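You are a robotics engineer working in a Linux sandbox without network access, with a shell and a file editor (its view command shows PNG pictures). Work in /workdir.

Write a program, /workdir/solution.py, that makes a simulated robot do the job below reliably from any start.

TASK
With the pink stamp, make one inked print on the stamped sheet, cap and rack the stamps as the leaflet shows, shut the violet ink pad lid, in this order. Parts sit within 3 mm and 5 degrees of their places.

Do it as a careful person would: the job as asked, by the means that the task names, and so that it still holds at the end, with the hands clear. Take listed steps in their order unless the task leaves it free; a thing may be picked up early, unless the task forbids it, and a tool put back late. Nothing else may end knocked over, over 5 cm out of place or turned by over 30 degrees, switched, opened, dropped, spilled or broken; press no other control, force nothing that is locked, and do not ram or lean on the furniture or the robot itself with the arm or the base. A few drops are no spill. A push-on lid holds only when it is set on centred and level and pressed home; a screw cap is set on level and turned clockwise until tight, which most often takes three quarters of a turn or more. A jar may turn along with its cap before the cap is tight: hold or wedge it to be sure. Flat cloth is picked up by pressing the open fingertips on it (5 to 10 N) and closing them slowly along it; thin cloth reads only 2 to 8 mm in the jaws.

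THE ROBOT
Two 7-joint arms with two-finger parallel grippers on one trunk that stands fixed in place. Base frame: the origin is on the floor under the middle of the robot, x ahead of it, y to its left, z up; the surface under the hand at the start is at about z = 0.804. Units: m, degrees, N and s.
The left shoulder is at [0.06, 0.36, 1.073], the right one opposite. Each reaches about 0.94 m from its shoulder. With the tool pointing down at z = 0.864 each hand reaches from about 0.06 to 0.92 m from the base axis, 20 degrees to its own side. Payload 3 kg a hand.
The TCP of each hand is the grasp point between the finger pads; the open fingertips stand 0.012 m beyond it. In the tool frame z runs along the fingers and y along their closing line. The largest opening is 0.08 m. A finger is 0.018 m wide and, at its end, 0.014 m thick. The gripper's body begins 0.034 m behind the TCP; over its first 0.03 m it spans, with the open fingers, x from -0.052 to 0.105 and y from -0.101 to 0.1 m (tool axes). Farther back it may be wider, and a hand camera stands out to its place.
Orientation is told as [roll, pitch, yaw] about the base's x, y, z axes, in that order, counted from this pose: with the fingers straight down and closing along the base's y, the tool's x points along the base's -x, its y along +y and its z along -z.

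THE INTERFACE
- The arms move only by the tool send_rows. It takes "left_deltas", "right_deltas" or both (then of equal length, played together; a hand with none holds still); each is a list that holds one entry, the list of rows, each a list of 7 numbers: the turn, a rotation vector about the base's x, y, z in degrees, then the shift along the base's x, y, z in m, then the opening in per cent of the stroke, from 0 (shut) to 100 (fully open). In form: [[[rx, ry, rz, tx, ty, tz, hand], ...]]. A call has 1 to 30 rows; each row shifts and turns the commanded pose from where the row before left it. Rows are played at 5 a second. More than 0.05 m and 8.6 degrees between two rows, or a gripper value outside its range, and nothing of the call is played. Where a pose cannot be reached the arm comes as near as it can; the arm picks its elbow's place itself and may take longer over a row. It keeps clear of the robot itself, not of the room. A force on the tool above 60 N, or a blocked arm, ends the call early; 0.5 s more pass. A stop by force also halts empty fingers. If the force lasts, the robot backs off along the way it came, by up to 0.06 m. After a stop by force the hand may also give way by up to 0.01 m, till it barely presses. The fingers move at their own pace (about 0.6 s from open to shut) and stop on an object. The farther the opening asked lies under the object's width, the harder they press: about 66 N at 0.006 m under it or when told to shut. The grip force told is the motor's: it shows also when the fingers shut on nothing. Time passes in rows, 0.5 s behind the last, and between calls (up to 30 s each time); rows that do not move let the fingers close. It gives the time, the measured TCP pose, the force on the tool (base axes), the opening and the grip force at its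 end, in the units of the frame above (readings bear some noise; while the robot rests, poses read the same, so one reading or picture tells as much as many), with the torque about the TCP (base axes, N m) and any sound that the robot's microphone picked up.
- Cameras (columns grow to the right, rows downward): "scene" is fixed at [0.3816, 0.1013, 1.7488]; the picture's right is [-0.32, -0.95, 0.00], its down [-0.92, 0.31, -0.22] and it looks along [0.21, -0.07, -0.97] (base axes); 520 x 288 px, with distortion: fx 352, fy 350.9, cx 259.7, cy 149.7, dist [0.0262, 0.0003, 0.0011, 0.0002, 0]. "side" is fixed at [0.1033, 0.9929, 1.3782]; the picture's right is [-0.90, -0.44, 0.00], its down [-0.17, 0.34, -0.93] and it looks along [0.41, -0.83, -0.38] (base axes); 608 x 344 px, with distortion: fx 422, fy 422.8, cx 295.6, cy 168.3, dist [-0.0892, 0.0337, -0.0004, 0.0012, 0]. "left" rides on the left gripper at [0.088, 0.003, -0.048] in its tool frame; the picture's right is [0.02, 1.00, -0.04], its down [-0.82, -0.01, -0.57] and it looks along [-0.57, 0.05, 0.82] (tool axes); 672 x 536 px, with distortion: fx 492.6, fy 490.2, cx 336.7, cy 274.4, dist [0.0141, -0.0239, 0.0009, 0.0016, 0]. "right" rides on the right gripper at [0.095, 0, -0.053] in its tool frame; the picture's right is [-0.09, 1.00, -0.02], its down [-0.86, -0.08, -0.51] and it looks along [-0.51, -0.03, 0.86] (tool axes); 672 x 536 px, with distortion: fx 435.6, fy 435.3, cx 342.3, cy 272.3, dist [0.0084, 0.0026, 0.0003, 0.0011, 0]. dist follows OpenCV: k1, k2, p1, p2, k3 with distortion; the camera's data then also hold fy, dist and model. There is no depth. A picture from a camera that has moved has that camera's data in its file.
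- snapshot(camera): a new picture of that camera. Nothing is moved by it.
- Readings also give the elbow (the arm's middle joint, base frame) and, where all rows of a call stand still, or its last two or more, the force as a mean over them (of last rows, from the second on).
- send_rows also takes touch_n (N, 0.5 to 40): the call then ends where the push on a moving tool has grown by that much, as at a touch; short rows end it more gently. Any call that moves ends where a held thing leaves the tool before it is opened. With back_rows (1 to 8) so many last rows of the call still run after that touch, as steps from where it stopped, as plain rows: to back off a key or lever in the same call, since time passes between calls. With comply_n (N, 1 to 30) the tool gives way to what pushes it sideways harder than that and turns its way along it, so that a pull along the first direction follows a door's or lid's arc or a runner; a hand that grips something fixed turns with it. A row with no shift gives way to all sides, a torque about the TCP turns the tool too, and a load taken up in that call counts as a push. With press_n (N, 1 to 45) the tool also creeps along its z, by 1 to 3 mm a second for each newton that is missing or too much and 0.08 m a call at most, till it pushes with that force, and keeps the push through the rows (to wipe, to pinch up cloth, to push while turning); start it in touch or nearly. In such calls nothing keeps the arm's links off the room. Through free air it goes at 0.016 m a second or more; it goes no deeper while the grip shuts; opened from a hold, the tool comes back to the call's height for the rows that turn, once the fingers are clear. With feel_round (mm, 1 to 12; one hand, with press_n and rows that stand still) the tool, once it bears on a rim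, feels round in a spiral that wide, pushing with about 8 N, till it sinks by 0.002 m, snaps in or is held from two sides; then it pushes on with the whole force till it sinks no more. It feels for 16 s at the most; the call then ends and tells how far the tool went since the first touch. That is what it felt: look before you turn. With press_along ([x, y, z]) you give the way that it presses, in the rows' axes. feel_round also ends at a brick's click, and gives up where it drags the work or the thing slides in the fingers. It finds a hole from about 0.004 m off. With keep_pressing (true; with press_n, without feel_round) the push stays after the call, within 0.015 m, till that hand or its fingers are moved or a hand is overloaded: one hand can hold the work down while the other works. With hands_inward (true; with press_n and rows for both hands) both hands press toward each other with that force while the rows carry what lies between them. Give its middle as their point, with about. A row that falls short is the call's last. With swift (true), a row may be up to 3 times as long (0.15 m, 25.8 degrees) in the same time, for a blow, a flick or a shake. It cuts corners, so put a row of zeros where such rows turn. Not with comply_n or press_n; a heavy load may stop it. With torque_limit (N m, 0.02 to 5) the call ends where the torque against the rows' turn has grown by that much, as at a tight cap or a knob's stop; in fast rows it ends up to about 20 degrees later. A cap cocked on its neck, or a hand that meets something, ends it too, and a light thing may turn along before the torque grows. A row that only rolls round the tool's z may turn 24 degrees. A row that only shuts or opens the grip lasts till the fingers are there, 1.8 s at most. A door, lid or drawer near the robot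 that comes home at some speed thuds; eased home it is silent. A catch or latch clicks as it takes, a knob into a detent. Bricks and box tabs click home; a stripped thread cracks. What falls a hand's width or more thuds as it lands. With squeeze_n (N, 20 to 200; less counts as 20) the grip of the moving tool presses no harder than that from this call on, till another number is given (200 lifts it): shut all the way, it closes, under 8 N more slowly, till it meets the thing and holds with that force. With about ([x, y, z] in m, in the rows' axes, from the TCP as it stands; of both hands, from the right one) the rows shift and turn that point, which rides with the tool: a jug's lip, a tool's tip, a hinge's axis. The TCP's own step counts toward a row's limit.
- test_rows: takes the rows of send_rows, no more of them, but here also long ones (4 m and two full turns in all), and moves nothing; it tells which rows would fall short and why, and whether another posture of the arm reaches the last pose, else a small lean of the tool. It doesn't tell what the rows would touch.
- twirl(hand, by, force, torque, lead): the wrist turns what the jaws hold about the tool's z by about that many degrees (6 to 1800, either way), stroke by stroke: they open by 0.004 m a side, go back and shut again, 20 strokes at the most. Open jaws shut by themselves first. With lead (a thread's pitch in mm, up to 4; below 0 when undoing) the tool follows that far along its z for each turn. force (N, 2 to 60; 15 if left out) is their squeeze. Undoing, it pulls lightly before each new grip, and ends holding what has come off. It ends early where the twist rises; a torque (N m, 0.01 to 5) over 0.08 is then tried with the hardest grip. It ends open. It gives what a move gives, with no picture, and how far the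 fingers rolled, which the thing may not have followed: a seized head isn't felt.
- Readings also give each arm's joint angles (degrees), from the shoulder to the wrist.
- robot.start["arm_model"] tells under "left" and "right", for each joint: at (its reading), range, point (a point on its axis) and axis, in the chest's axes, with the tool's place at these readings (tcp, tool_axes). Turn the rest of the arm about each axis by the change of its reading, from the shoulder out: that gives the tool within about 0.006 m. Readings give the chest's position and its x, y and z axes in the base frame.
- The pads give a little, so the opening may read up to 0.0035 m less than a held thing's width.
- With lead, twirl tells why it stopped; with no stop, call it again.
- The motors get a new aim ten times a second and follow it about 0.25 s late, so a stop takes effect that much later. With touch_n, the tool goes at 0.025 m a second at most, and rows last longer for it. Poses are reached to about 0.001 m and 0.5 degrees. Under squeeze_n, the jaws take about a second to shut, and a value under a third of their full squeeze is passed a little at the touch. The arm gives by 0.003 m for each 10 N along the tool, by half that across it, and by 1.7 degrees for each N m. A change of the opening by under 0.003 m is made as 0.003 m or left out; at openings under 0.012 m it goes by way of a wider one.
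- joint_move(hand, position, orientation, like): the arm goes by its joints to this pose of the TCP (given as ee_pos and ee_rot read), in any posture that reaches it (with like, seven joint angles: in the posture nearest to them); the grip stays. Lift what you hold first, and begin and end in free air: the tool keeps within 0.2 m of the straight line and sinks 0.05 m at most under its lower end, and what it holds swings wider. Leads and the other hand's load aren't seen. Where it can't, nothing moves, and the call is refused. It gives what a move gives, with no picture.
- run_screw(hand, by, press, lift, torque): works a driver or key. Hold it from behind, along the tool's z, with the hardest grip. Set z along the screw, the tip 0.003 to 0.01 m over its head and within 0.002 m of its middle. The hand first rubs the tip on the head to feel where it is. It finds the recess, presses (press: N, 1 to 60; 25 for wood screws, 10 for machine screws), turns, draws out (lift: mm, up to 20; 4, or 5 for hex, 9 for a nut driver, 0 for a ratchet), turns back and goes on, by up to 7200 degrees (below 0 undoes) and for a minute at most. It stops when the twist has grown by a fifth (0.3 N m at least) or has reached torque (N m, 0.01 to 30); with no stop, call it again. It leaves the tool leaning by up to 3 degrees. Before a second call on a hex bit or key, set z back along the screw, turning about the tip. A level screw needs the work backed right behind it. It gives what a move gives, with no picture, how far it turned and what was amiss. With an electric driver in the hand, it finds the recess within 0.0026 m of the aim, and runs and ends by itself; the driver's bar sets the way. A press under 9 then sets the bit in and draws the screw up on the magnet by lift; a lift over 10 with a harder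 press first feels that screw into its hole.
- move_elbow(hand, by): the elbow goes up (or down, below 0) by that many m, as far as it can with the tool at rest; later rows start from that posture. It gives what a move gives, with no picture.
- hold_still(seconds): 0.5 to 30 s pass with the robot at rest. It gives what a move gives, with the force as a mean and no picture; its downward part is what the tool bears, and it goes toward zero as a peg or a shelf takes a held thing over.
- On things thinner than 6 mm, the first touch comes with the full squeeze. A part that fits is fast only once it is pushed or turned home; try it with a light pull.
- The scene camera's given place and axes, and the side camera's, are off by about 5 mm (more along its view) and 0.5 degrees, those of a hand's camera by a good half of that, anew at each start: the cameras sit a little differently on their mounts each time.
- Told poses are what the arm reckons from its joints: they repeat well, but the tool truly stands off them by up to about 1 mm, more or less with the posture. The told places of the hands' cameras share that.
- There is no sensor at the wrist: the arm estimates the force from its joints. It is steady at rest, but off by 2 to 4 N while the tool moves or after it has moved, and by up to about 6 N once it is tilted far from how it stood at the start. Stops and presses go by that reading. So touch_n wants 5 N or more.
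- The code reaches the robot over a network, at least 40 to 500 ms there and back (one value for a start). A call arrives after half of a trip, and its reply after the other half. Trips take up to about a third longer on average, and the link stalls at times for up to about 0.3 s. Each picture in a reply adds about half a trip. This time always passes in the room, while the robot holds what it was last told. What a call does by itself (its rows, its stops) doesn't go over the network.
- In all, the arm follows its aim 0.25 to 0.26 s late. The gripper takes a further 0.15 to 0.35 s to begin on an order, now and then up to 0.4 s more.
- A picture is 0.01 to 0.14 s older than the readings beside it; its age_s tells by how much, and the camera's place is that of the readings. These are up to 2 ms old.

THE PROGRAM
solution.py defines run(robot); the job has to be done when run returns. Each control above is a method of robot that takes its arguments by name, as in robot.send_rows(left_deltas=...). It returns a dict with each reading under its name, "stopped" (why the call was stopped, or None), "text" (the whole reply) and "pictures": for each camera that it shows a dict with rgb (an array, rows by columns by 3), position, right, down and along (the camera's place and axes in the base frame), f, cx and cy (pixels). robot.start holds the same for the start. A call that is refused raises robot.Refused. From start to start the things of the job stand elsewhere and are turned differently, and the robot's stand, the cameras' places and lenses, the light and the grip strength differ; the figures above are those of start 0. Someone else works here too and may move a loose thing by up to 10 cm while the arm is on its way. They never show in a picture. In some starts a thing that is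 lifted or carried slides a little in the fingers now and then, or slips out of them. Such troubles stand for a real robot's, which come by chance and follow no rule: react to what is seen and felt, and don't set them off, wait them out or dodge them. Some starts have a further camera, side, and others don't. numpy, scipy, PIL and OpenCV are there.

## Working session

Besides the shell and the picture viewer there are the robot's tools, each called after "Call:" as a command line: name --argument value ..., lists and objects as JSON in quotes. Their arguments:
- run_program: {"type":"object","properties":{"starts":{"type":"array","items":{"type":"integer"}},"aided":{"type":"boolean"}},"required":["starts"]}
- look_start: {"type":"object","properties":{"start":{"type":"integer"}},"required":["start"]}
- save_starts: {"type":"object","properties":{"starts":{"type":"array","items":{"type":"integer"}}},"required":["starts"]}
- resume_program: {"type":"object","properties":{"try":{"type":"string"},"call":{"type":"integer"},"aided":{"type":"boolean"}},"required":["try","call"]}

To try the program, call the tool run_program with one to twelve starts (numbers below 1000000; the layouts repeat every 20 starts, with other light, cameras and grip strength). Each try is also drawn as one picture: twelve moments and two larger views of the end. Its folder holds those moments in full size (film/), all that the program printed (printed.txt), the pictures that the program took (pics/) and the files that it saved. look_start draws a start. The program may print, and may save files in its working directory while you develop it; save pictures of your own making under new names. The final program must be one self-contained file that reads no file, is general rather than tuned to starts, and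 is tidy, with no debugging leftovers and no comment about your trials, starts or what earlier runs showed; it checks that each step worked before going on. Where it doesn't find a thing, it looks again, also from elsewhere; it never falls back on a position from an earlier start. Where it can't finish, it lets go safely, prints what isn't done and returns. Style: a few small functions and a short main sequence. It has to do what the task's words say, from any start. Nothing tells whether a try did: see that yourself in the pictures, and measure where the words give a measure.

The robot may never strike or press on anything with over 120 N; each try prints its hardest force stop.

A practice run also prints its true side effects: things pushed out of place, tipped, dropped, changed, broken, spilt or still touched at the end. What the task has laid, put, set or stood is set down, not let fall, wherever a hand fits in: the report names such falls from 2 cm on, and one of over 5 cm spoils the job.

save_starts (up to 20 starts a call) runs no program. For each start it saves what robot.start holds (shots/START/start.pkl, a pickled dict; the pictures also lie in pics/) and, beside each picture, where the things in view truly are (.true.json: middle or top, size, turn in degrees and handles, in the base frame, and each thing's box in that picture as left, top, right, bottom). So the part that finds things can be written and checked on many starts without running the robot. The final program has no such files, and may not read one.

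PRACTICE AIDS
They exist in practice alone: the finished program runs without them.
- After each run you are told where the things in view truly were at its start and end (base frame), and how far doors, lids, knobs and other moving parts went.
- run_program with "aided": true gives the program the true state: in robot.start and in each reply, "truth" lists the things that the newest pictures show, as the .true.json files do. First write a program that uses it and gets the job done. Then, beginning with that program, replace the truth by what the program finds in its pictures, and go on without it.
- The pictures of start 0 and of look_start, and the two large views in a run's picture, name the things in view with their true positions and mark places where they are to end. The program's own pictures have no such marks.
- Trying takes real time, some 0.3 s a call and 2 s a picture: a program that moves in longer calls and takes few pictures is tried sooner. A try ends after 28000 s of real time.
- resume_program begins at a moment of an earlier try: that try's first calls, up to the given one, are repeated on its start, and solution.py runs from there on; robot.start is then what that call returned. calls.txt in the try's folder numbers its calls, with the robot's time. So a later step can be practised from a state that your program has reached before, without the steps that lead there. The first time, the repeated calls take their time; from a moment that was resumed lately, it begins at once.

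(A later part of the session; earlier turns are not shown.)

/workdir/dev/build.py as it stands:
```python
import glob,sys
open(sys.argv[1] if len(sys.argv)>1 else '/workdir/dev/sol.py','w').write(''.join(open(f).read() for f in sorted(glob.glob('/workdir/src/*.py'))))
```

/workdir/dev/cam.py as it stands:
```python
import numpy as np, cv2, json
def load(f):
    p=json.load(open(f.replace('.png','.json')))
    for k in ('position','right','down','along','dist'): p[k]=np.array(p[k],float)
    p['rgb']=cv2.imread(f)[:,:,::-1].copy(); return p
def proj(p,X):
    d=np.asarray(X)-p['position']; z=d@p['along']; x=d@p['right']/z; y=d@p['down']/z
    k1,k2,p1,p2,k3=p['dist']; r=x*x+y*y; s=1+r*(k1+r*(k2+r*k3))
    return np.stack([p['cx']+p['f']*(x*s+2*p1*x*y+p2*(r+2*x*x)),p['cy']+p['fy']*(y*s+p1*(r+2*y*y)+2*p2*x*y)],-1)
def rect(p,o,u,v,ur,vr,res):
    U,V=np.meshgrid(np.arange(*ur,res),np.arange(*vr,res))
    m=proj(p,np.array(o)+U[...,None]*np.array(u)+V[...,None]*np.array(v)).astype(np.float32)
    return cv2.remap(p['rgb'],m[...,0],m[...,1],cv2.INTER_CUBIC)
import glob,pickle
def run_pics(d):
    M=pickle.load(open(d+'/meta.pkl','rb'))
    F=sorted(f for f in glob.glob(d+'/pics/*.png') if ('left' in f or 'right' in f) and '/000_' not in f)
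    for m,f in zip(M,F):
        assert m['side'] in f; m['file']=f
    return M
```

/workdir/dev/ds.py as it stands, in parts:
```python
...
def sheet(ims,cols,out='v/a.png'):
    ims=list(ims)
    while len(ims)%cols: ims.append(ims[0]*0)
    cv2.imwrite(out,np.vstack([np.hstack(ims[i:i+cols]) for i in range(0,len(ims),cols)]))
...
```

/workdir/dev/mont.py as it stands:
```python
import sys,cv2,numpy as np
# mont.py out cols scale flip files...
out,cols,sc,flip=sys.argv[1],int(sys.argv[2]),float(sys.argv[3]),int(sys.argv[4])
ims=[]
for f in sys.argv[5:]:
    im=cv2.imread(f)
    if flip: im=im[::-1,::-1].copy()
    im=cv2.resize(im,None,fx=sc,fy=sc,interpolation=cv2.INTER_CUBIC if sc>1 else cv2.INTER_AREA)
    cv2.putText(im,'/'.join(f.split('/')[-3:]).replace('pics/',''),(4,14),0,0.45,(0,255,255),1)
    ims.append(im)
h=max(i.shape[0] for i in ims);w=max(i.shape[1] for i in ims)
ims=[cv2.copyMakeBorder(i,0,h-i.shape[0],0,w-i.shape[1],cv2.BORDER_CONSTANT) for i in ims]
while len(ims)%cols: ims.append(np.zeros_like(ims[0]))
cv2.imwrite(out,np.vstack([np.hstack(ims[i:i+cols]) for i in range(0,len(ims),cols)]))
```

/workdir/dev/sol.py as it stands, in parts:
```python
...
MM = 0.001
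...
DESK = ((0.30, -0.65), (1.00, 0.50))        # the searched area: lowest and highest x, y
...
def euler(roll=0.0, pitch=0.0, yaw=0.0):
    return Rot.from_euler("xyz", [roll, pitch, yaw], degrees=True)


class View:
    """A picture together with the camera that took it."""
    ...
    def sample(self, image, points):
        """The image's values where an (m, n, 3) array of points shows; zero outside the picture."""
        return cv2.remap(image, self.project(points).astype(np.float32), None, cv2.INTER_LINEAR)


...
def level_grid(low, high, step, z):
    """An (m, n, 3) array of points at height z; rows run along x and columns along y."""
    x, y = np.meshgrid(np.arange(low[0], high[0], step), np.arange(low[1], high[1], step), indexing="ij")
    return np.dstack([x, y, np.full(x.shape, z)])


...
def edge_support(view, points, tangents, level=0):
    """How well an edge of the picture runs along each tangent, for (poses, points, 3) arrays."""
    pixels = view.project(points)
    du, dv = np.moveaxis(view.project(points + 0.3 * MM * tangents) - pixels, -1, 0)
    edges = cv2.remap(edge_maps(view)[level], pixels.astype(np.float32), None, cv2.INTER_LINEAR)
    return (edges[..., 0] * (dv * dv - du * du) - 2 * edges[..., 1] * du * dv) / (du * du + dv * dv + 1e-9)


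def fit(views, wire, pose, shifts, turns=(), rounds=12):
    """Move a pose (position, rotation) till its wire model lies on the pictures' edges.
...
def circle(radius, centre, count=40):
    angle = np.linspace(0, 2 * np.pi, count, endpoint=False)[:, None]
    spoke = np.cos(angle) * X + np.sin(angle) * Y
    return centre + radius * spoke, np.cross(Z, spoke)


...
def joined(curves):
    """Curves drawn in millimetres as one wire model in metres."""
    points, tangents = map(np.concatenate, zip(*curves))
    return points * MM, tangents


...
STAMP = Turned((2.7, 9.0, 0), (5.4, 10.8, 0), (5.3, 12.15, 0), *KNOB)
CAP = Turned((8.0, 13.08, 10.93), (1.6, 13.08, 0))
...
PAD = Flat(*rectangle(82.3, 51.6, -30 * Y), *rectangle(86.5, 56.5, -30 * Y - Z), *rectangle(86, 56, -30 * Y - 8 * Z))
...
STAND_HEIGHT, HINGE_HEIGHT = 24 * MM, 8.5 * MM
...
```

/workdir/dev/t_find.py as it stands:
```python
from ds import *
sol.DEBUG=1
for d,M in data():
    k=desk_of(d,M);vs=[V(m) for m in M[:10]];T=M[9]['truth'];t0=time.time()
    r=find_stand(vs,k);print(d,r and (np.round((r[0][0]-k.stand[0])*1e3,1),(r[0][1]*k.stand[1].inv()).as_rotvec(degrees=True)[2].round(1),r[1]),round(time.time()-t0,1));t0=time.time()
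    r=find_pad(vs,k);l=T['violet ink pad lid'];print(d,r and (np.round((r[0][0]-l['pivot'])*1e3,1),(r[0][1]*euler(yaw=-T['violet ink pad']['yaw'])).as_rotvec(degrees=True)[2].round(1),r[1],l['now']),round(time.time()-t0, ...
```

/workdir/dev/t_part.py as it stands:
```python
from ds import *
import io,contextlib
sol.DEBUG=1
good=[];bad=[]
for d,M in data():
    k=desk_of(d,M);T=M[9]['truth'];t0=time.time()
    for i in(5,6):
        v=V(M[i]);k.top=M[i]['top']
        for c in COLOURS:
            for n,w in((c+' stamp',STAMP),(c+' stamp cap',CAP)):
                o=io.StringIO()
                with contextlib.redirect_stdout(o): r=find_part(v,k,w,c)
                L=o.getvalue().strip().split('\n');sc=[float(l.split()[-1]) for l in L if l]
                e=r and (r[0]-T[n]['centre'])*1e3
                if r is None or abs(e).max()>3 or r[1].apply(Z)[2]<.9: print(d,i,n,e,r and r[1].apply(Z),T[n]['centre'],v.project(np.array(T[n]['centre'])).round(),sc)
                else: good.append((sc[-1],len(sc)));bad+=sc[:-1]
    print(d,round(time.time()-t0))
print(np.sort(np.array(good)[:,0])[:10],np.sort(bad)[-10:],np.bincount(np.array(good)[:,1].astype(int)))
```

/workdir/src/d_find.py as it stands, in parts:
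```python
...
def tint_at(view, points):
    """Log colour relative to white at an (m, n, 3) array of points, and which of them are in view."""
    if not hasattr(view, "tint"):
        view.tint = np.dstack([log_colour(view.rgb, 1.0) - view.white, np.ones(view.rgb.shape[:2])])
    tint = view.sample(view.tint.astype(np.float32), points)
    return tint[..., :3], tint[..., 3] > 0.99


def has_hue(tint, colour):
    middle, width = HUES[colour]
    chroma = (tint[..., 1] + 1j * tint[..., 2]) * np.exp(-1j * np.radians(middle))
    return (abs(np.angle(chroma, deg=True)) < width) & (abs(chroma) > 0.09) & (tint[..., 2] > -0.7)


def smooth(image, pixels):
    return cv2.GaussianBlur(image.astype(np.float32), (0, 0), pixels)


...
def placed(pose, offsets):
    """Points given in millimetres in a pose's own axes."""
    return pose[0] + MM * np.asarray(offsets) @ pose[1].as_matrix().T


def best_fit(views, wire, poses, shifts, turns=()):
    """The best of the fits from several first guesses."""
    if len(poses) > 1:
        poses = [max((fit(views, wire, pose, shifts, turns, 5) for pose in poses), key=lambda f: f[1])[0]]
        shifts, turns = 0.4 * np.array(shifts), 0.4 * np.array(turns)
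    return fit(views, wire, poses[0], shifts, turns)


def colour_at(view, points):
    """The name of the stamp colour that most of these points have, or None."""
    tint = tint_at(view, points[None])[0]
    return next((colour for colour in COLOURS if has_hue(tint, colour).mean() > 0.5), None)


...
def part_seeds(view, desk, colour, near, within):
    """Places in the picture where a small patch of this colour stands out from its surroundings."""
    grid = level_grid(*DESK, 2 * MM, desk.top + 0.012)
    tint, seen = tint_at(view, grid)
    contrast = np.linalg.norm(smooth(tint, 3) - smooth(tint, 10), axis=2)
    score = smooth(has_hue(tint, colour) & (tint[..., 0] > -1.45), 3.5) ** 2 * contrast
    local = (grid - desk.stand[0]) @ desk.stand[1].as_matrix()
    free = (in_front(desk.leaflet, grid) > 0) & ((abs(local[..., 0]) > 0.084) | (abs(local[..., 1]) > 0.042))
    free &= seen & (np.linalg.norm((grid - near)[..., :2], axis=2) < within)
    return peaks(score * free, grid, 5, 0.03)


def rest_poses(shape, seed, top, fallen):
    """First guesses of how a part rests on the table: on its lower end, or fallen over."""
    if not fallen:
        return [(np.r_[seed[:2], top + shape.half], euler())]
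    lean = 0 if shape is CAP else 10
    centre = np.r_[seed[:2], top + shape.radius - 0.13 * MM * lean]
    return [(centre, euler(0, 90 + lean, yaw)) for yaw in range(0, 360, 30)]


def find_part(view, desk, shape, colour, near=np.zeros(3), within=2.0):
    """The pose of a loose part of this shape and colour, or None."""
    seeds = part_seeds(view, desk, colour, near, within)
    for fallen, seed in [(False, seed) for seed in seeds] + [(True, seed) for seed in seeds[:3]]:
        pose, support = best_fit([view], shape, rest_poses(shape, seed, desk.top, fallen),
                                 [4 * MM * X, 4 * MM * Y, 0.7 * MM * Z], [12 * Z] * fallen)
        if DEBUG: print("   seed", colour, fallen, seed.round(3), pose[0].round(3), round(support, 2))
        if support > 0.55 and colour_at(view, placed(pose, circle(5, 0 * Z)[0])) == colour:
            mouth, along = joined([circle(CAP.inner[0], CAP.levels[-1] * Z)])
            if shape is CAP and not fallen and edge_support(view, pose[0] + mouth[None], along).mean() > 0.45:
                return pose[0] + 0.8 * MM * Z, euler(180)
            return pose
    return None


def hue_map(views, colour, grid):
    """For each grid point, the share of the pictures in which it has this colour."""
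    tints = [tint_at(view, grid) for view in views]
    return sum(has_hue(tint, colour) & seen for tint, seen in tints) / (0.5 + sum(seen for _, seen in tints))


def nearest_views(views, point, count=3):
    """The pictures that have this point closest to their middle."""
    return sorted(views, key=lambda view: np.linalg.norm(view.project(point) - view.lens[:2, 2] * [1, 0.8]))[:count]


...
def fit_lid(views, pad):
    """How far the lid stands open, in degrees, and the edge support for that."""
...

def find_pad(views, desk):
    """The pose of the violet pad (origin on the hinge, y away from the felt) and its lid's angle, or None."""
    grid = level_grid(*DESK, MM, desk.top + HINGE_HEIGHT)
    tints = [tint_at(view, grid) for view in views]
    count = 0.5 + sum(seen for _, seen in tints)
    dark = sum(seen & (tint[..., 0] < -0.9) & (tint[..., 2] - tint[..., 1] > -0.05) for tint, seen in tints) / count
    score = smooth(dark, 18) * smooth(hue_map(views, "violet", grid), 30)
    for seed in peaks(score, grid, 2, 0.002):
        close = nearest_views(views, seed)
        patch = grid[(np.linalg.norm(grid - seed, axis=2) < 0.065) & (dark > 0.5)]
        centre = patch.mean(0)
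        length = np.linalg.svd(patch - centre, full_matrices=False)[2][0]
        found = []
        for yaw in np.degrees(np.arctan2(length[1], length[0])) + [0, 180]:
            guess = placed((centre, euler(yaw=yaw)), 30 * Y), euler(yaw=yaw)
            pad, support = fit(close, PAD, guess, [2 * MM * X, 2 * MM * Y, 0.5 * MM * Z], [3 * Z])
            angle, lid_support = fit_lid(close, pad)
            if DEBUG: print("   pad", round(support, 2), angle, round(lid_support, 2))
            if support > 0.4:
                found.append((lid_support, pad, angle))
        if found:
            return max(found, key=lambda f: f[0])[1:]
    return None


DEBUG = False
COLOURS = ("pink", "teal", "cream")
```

View /workdir/v/a.png

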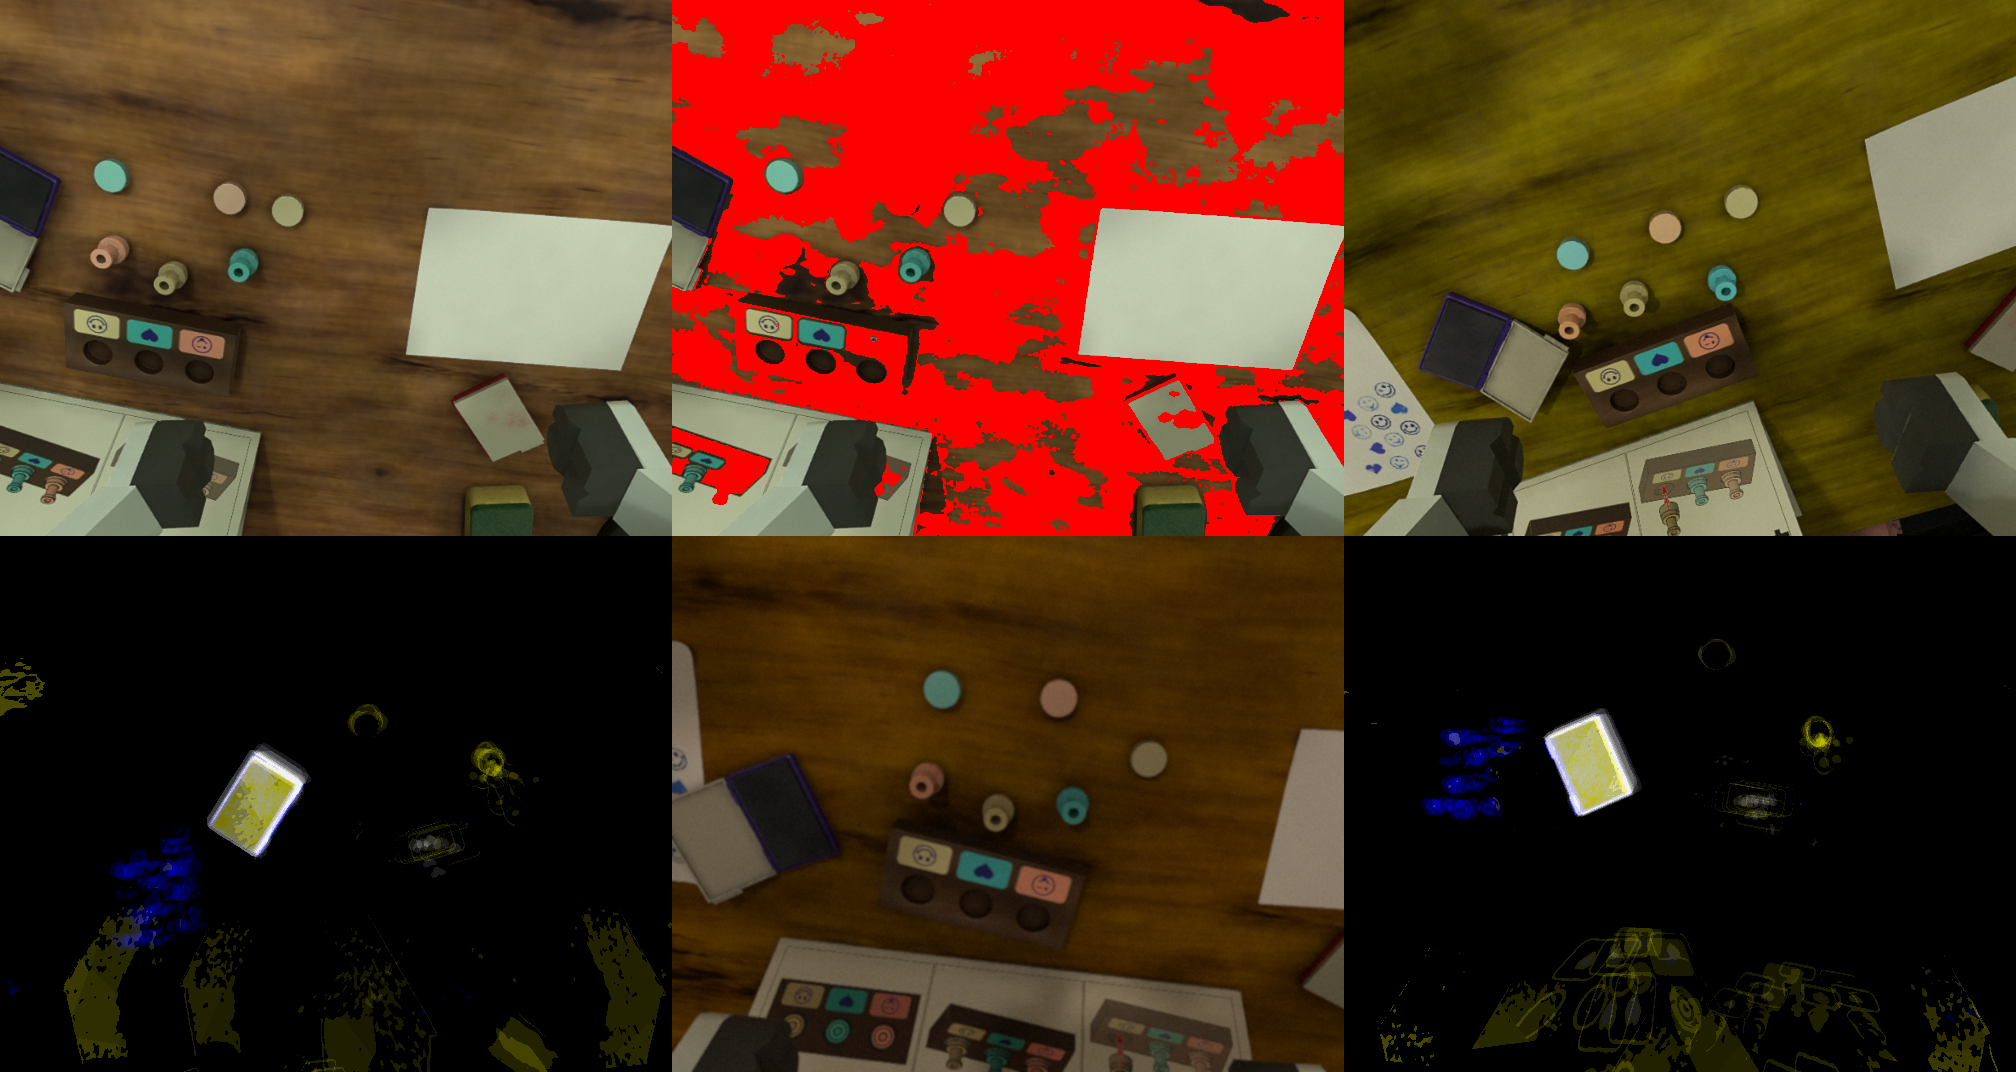

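```bash
cd /workdir && python - <<'E'
s=open('src/d_find.py').read()
s=s.replace('''    contrast = np.linalg.norm(smooth(tint, 3) - smooth(tint, 10), axis=2)
    score = smooth(has_hue(tint, colour) & (tint[..., 0] > -1.45), 3.5) ** 2 * contrast
''','''    soft = smooth(tint * [0.4, 1, 1], 1.2)
    around = [np.linalg.norm(soft - np.roll(soft, step[:2], (0, 1)), axis=2)
              for step in circle(13, 0 * Z, 12)[0].round().astype(int)]
    contrast = np.minimum(np.sort(around, 0)[2], 0.6) * has_hue(smooth(tint, 1), colour) * (tint[..., 0] > -1.6)
    score = smooth(cv2.morphologyEx(contrast, cv2.MORPH_OPEN, np.ones((4, 4))), 4)
''')
s=s.replace('''        if support > 0.55 and colour_at(view, placed(pose, circle(5, 0 * Z)[0])) == colour:
            mouth, along = joined([circle(CAP.inner[0], CAP.levels[-1] * Z)])
            if shape is CAP and not fallen and edge_support(view, pose[0] + mouth[None], along).mean() > 0.45:
                return pose[0] + 0.8 * MM * Z, euler(180)
            return pose
    return None
''','''        if support < SURE or colour_at(view, placed(pose, circle(5, 0 * Z)[0])) != colour:
            continue
        if shape is not CAP or fallen:
            return pose
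        if fit_resting(view, desk, STAMP, seed, False)[1] < SURE:
            mouth, along = joined([circle(CAP.inner[0], CAP.levels[-1] * Z)])
            gapes = edge_support(view, pose[0] + mouth[None], along).mean()
            if DEBUG: print("   gape", gapes.round(2), round(support, 2))
            return pose[0], euler(180 * (gapes > 0.45))
    return None
''')
s=s.replace('''        pose, support = best_fit([view], shape, rest_poses(shape, seed, desk.top, fallen),
                                 [4 * MM * X, 4 * MM * Y, 0.7 * MM * Z], [12 * Z] * fallen)
''','''        pose, support = fit_resting(view, desk, shape, seed, fallen)
''')
a=s.index('def rest_poses');b=s.index('def find_part')
s=s[:a]+'''def fit_resting(view, desk, shape, seed, fallen):
    """Fit a part that rests on the table near the seed, on its end or fallen over."""
    guesses = [(np.r_[seed[:2], desk.top + shape.half], euler())]
    if fallen:
        lean = 0 if shape is CAP else 10
        centre = np.r_[seed[:2], desk.top + shape.radius - 0.1 * MM * lean]
        guesses = [(centre, euler(0, 90 + lean, yaw)) for yaw in range(0, 360, 30)]
    return best_fit([view], shape, guesses, [4 * MM * X, 4 * MM * Y, 0.7 * MM * Z], [12 * Z] * fallen)


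'''+s[b:]
a=s.index('def find_pad');b=s.index('DEBUG = False')
s=s[:a]+'''def find_pad(views, desk):
    """The pose of the open violet pad (origin on the hinge, y away from the felt) and its lid's angle, or None."""
    grid = level_grid(*DESK, MM, desk.top + HINGE_HEIGHT / 2)
    rim = hue_map(views, "violet", grid, -0.8) > 0.4
    count, patches = cv2.connectedComponents(cv2.dilate(rim.astype(np.uint8), np.ones((5, 5))))
    for patch in np.argsort(-np.bincount(patches[rim], minlength=count))[:min(3, count - 1)]:
        centre, (long, short), yaw = cv2.minAreaRect(grid[rim & (patches == patch)][:, :2].astype(np.float32))
        rot = euler(yaw=yaw + 90 * (long < short))
        centre = np.r_[centre, desk.top + HINGE_HEIGHT]
        close = nearest_views(views, centre, 4)
        pad, support = fit(close, PAD, (placed((centre, rot), 30 * Y), rot), np.diag([3, 3, 0.5]) * MM, [4 * Z])
        if DEBUG: print("   pad", round(support, 2), long, short)
        if support > 0.35:
            sides = pad, (placed(pad, -60 * Y), euler(yaw=180) * pad[1])
            pad = max(sides, key=lambda side: fit_lid(close, side)[1])
            if DEBUG: print("   lid", [fit_lid(close, side) for side in sides])
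            return pad, fit_lid(close, pad)[0]
    return None


SURE = 0.53                                 # edge support from which a part counts as seen
'''+s[b:]
s=s.replace('''def hue_map(views, colour, grid):
    """For each grid point, the share of the pictures in which it has this colour."""
    tints = [tint_at(view, grid) for view in views]
    return sum(has_hue(tint, colour) & seen for tint, seen in tints) / (0.5 + sum(seen for _, seen in tints))''','''def hue_map(views, colour, grid, lightest=1.0):
    """For each grid point, the share of the pictures in which it has this colour."""
    tints = [tint_at(view, grid) for view in views]
    votes = sum(has_hue(tint, colour) & (tint[..., 0] < lightest) & seen for tint, seen in tints)
    return votes / (0.5 + sum(seen for _, seen in tints))''')
open('src/d_find.py','w').write(s)
E
python dev/build.py; python dev/t_find.py | sed 's/np.float64//g;s/np.int64//g;s/array//g' | grep -v -e stand -e pink; python dev/t_part.py
```

```text
   pad 0.55 0.09443014860153198 0.06573425233364105
   lid [((110), (0.25316577691332964)), ((169), (0.5321622697793974))]
runs/008_start13 (([-0.5,  0.8,  1.3]), (0.2), (169), 169.6) 1.1
   pad 0.56 0.06243098899722099 0.09293099492788315
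   lid [((30), (0.27358841115631827)), ((168), (0.6494878196981548))]
runs/008_start14 (([-1. ,  0.6,  1.2]), (0.1), (168), 169.6) 1.1
   pad 0.6 0.0904756635427475 0.06505428999662399
   lid [((31), (0.2551069900550076)), ((161), (0.545432300573557))]
runs/009_start1 (([-0.1,  1.8, -0.8]), (-0.4), (161), 160.8) 1.1
   pad 0.56 0.09363067895174026 0.06554146856069565
   lid [((120), (0.28766452578582236)), ((166), (0.5187090021230625))]
runs/009_start10 (([ 4.2, -2.1, -0.1]), (0.5), (166), 161.2) 1.0
   pad 0.57 0.09119340777397156 0.06971313804388046
   lid [((74), (0.2029776266917861)), ((163), (0.43171258886249586))]
runs/009_start12 (([1.4, 2.3, 1.5]), (-0.3), (163), 159.7) 1.1
   pad 0.57 0.09212286025285721 0.06537418067455292
   lid [((41), (0.2316019456057843)), ((175), (0.5170033594257818))]
runs/009_start18 (([1.1, 1.6, 1.5]), (-0.4), (175), 173.1) 1.1
   pad 0.6 0.06440680474042892 0.09176192432641983
   lid [((30), (0.33046287416677994)), ((160), (0.5814804424909903))]
runs/009_start19 (([-0.9, -1.1,  0.8]), (-0.5), (160), 160.1) 1.0
   pad 0.58 0.06322956085205078 0.09356558322906494
   lid [((30), (0.1717735814036158)), ((167), (0.5038246775773998))]
runs/009_start2 (([ 1.4, -2.9,  0.7]), (-0.9), (167), 162.7) 1.1
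   pad 0.51 0.09326563775539398 0.06524429470300674
   lid [((113), (0.27826975333683523)), ((162), (0.566112384925333))]
runs/009_start3 (([-0.1,  0.8,  1.5]), (0.5), (162), 160.8) 1.1
   pad 0.59 0.0635523796081543 0.09112495929002762
   lid [((35), (0.4286756973655448)), ((158), (0.7004003328151261))]
runs/009_start4 (([-0.8,  1.9,  0.8]), (0.4), (158), 159.6) 1.2
   pad 0.58 0.09187154471874237 0.06943833827972412
   lid [((141), (0.23948161834653595)), ((161), (0.5879949072271735))]
runs/009_start5 (([2.6, 0.6, 2.1]), (0.2), (161), 158.9) 1.1
   pad 0.58 0.0620223768055439 0.09276735037565231
   lid [((76), (0.1950290346045451)), ((180), (0.5481071331583309))]
runs/009_start6 (([ 0.4, -2.6,  1.1]), (-0.5), (180), 178.0) 1.2
runs/008_start13 5 pink stamp None None [0.624, -0.156, 0.824] [-63. 270.] [0.29, 0.22, 0.1, 0.11, 0.14, 0.36, 0.17, 0.18]
runs/008_start13 5 teal stamp cap None None [0.561, -0.141, 0.814] [-76. 197.] [0.69, 0.48]
runs/008_start13 5 cream stamp None None [0.652, -0.108, 0.824] [  2. 293.] [0.29, 0.32, 0.2, 0.19, 0.1, 0.35, 0.21, 0.25]
runs/008_start13 7
runs/008_start14 3
runs/009_start1 3
runs/009_start10 3
runs/009_start12 3
runs/009_start18 3
runs/009_start19 3
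runs/009_start2 3
runs/009_start3 5 pink stamp None None [0.611, -0.125, 0.809] [-111.  198.] [0.25, 0.08, 0.12, 0.09, 0.13, 0.28, 0.15, 0.17]
runs/009_start3 5 teal stamp cap None None [0.553, -0.1, 0.798] [-94. 116.] [0.69, 0.44]
runs/009_start3 5 cream stamp None None [0.627, -0.051, 0.809] [ -0. 227.] [0.35, 0.34, 0.11, 0.11, 0.11, 0.26, 0.2, 0.18]
runs/009_start3 7
runs/009_start4 3
runs/009_start5 3
runs/009_start6 3
[0.62 0.63 0.65 0.68 0.68 0.69 0.69 0.69 0.7  0.7 ] [1.05 1.05 1.06 1.06 1.06 1.07 1.07 1.09 1.11 1.2 ] [ 0 35 70 33]
```

```bash
cd /workdir && sed -n '/^def run/,$p' runs/007_start0/solution.py; cut -c1-260 runs/007_start0/printed.txt | tail -32; python - <<'E'
import pickle
s=pickle.load(open('shots/0/start.pkl','rb'))
print([j['range'] for j in s['arm_model']['right']['joints']] if 'joints' in s['arm_model']['right'] else s['arm_model']['right']); print(s.keys(), s['pictures']['left'].keys())
E
python dev/mont.py v/a.png 3 0.9 1 shots/{0,3,14}/pics/000_left.png shots/{0,3,14}/pics/000_right.png
```

```text
def run(robot):
    T=truth(robot.start)
    R=Arm(robot,'right');L=Arm(robot,'left')
    L.move([0.45,0.45,1.15])
    lid=T['violet ink pad lid'];h=np.array(lid['pivot']);ax=np.array(lid['axis']);ax/=np.linalg.norm(ax)
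    out=np.cross(ax,Z); a0=180-lid['now']
    c0=np.array(T['violet ink pad']['centre']);y0=T['violet ink pad']['yaw']
    log=open('log.txt','w')
    def S(tag):
        t=truth(robot.snapshot(camera='right'));p=t.get('violet ink pad');l=t.get('violet ink pad lid')
        if not p or not l: print(tag,'unseen',l and l['now'],file=log);return
        d=np.array(p['centre'])-c0
        print(tag,l['now'],'d %.0f %.0f %.0f'%(d@out*1e3,d@ax*1e3,d[2]*1e3),'yaw',p['yaw']-y0,'tilt',p['tilt'],R.force,R.last['right_opening'],[e[:30] for e in extra(R.last)],file=log)
    def lidpose(a,r,n,tilt):
        Q=Rot.from_rotvec(-ax*a,degrees=True)
        q=Rot.from_rotvec(-ax*(a+tilt),degrees=True)*frame(-Z,ax)
        corner=h+Q.apply(out*r-ax*0.044+Z*n)
        return corner+q.apply([-0.008,0,0.012]),q
    r=0.046
    for tl,end,n in ((-12,48,-0.004),(-60,104,-0.007)):
        R.move(*lidpose(a0,r,0.03 if tl>-20 else 0.008,tl),grip=20)
        R.move(*lidpose(a0,r,0.004,tl),step=0.015);S('over')
        R.move(*lidpose(a0,r,n,tl),step=0.003);S('in')
        hold(R,1,0,squeeze_n=30);S('pinch')
        for a in (end-25,end):
            R.path([lidpose(x,r,n,tl) for x in np.linspace(a0,a,6)[1:]]);a0=a;S('a%d'%a)
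        robot.snapshot(camera='side')
        hold(R,1,20);S('open')
        R.move(*lidpose(a0,r,0.008,tl),step=0.015);S('out')
    R.move(R.cp+Z*0.05-out*0.01)
    q=frame(-Z,ax)
    def top(a):
        a=np.radians(a); return h+out*(0.060*np.cos(a)+0.005*np.sin(a))+Z*(0.06*np.sin(a)-0.005*np.cos(a)+0.012),q
    a0=98
    R.move(top(a0)[0]+Z*0.01,q);S('top')
    for a in (120,140,165):
        R.path([top(x) for x in np.linspace(a0,a,4)],step=0.006);a0=a;S('p%d'%a)
    R.move(h-out*0.052+Z*0.035,q,step=0.005);S('over')
    R.move(h-out*0.052+Z*0.01,q,step=0.003,touch_n=8);S('touch');print(R.pos-h,file=log)
    R.move(h-out*0.02+Z*0.1,q);S('end');log.close()
{'at': [13.2, 6.1, 5.4, 112.6, -0.64, 61.33, 18.86], 'range': [[-164.0, 164.0], [-99.0, 99.0], [-164.0, 164.0], [6.0, 174.0], [-164.0, 164.0], [-33.0, 179.0], [-209.0, 119.0]], 'point': [[0.06, -0.36, 0.0], [0.06, -0.36, 0.0], [0.0927, -0.3523, 0.3142], [0.1704, -0.3261, 0.3055], [0.527, -0.2052, 0.1936], [0.527, -0.2052, 0.1936], [0.6102, -0.1767, 0.0866]], 'axis': [[0.0, 0.0, 1.0], [-0.2284, 0.9736, 0.0], [0.1035, 0.0243, 0.9943], [-0.3185, 0.9479, 0.01], [0.8301, 0.284, -0.4798], [-0.3236, 0.9462, 0.0002], [-0.0002, 0.0001, -1.0]], 'slides': [False, False, False, False, False, False, False], 'tcp': [0.6102, -0.1767, -0.0134], 'tool_axes': [[-1.0, -0.0004, 0.0002], [-0.0004, 1.0, 0.0001], [-0.0002, 0.0001, -1.0]]}
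dict_keys(['stopped', 'text', 'time_s', 'left_ee_pos', 'left_ee_rot', 'left_ft_force', 'left_torque', 'left_opening', 'left_gripper_force', 'left_joint angles', 'left_elbow', 'right_ee_pos', 'right_ee_rot', 'right_ft_force', 'right_torque', 'right_opening', 'right_gripper_force', 'right_joint angles', 'right_elbow', 'chest position', 'chest axes', 'pictures', 'arm_model']) dict_keys(['position', 'right', 'down', 'along', 'f', 'cx', 'cy', 'fy', 'dist', 'model', 'age_s', 'rgb'])
```

View /workdir/v/a.png

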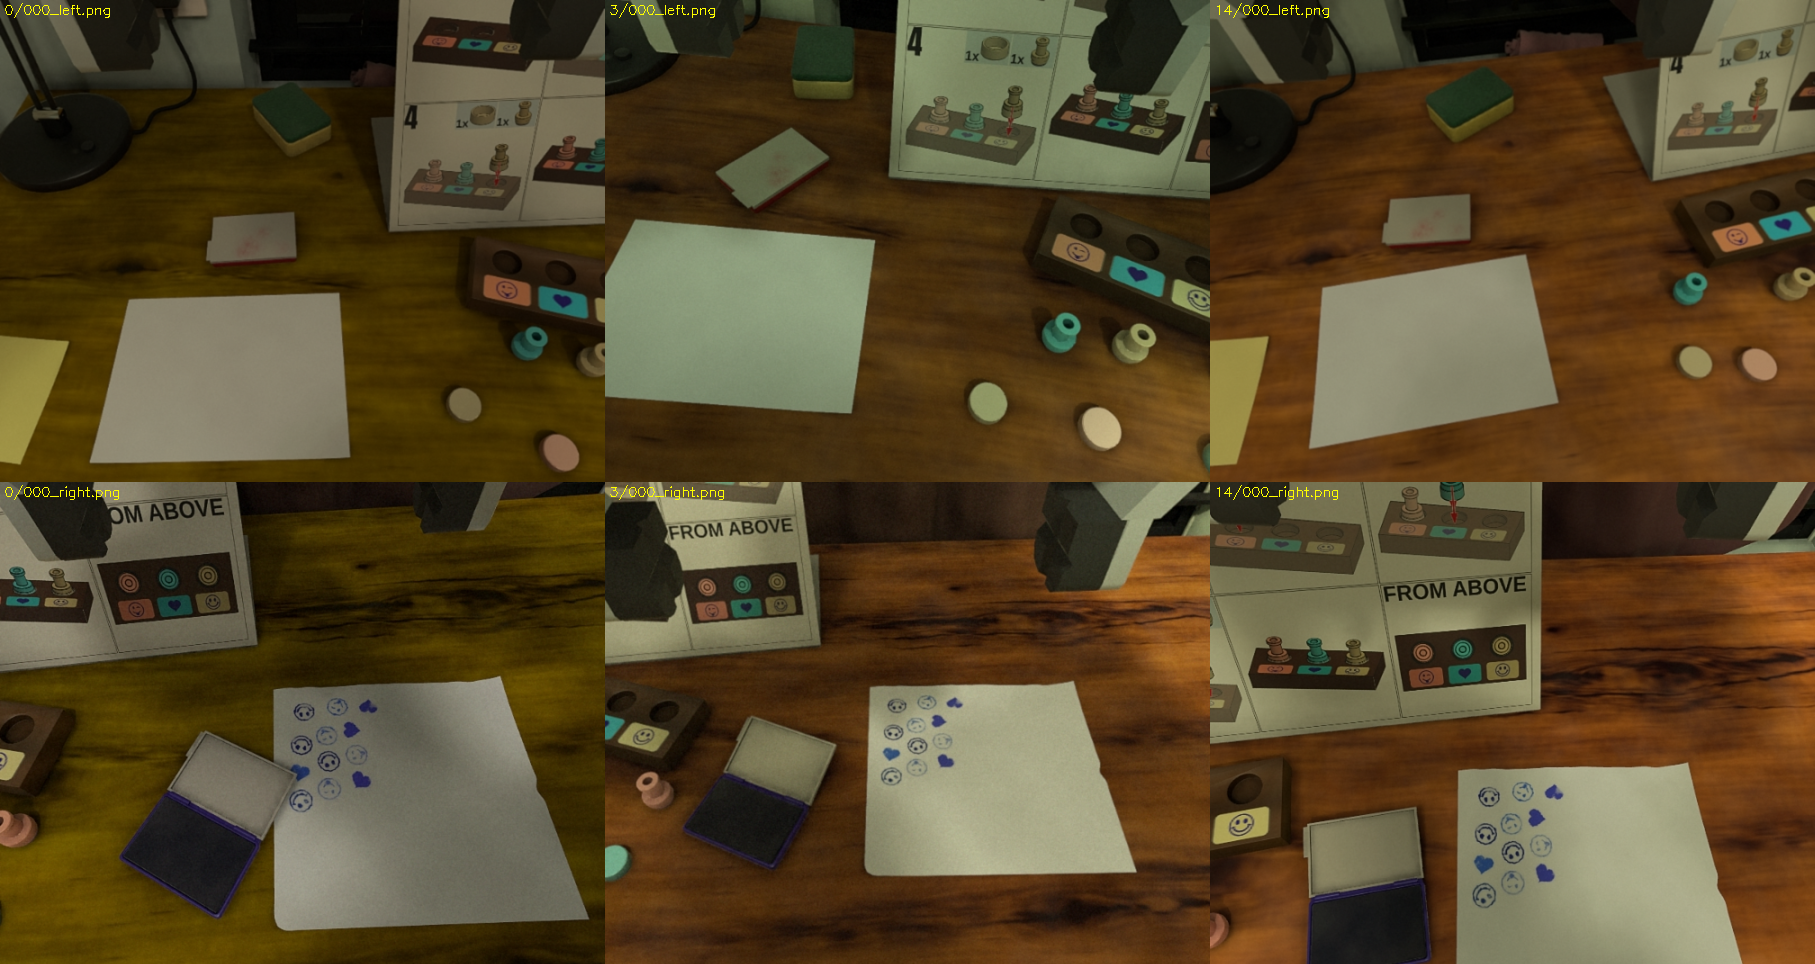

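```bash
cd /workdir && cat runs/007_start0/log.txt | cut -c1-150; cat > dev/t_x.py <<'E'
from ds import *
ims=[]
for s in range(0,20):
    v=View(load(f'shots/{s}/pics/000_scene.png'));G=level_grid((.1,-.75),(1.1,.75),.0039,.8)
    im=(255*(v.sample(v.rgb,G)[::-1,::-1,::-1]/255.)**.7).astype(np.uint8).copy()
    for x in (.2,.3,.4,.5):
        for y in(-.6,-.3,0,.3,.6): cv2.circle(im,(int((.75-y)/.0039),int((1.1-x)/.0039)),1,(0,0,255),-1)
    cv2.putText(im,str(s),(3,13),0,.5,(0,255,255));ims.append(im)
sheet(ims,5)
E
python dev/t_x.py
```

```text
over 173.4 d 0 0 0 yaw 0.0 tilt 0 [ 0.3  0.9 -1. ] 0.0163 []
in 176.0 d 0 0 0 yaw 0.0 tilt 0 [0.6 1.5 0.3] 0.0163 []
pinch 176.1 d 0 0 0 yaw 0.0 tilt 0 [0.6 1.5 0.3] 0.0001 []
a23 160.1 d 1 -1 1 yaw 0.0 tilt 0 [ 1.   1.4 -1. ] 0.0001 []
a48 135.4 d 1 -1 1 yaw 0.0 tilt 0 [ 0.6 -0.1 -1.6] 0.0001 []
open 136.9 d 0 0 0 yaw 0.0 tilt 0 [ 0.6 -0.4 -1.5] 0.0162 []
out 136.9 d 0 0 0 yaw 0.0 tilt 0 [ 0.5 -0.9 -0.8] 0.0162 []
over 136.9 d 0 0 0 yaw 0.0 tilt 0 [0.3 1.3 1.1] 0.0162 []
in 138.1 d 0 0 0 yaw 0.0 tilt 0 [-0.4  0.7 -0.3] 0.0162 []
pinch 138.1 d 0 0 0 yaw 0.0 tilt 0 [-0.7  0.7 -0.2] 0.0001 []
a79 107.5 d -1 -1 1 yaw 0.0 tilt 0 [ 1.2 -0.4 -0.3] 0.0001 []
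a104 82.9 d 1 -1 1 yaw 0.0 tilt 1 [ 1.8 -0.1 -1.4] 0.0001 []
open 83.1 d -1 -1 0 yaw 0.0 tilt 0 [ 0.9  1.  -1.2] 0.0162 []
out 83.1 d -1 -1 0 yaw 0.0 tilt 0 [ 1.1  0.1 -0.7] 0.0162 []
top 83.1 d -1 -1 0 yaw 0.0 tilt 0 [-0.7  1.  -1. ] 0.0162 []
p120 82.5 d -0 -1 0 yaw 0.0 tilt 0 [-0.3 -0.5 -0.4] 0.0162 []
p140 82.5 d -0 -1 0 yaw 0.0 tilt 0 [-0.1  2.3 -0.1] 0.0162 []
p165 82.5 d -0 -1 0 yaw 0.0 tilt 0 [1.  0.4 0.8] 0.0162 []
over 82.5 d -0 -1 0 yaw 0.0 tilt 0 [-1.3  0.4 -0.7] 0.0162 []
touch 82.5 d -1 -1 0 yaw 0.0 tilt 0 [-0.1  0.4  0.7] 0.0161 ['stopped in row 9 (right hand):']
[-0.0429  0.0282  0.0137]
end 82.5 d -1 -1 0 yaw 0.0 tilt 0 [ 0.   0.1 -0.4] 0.0162 []
```

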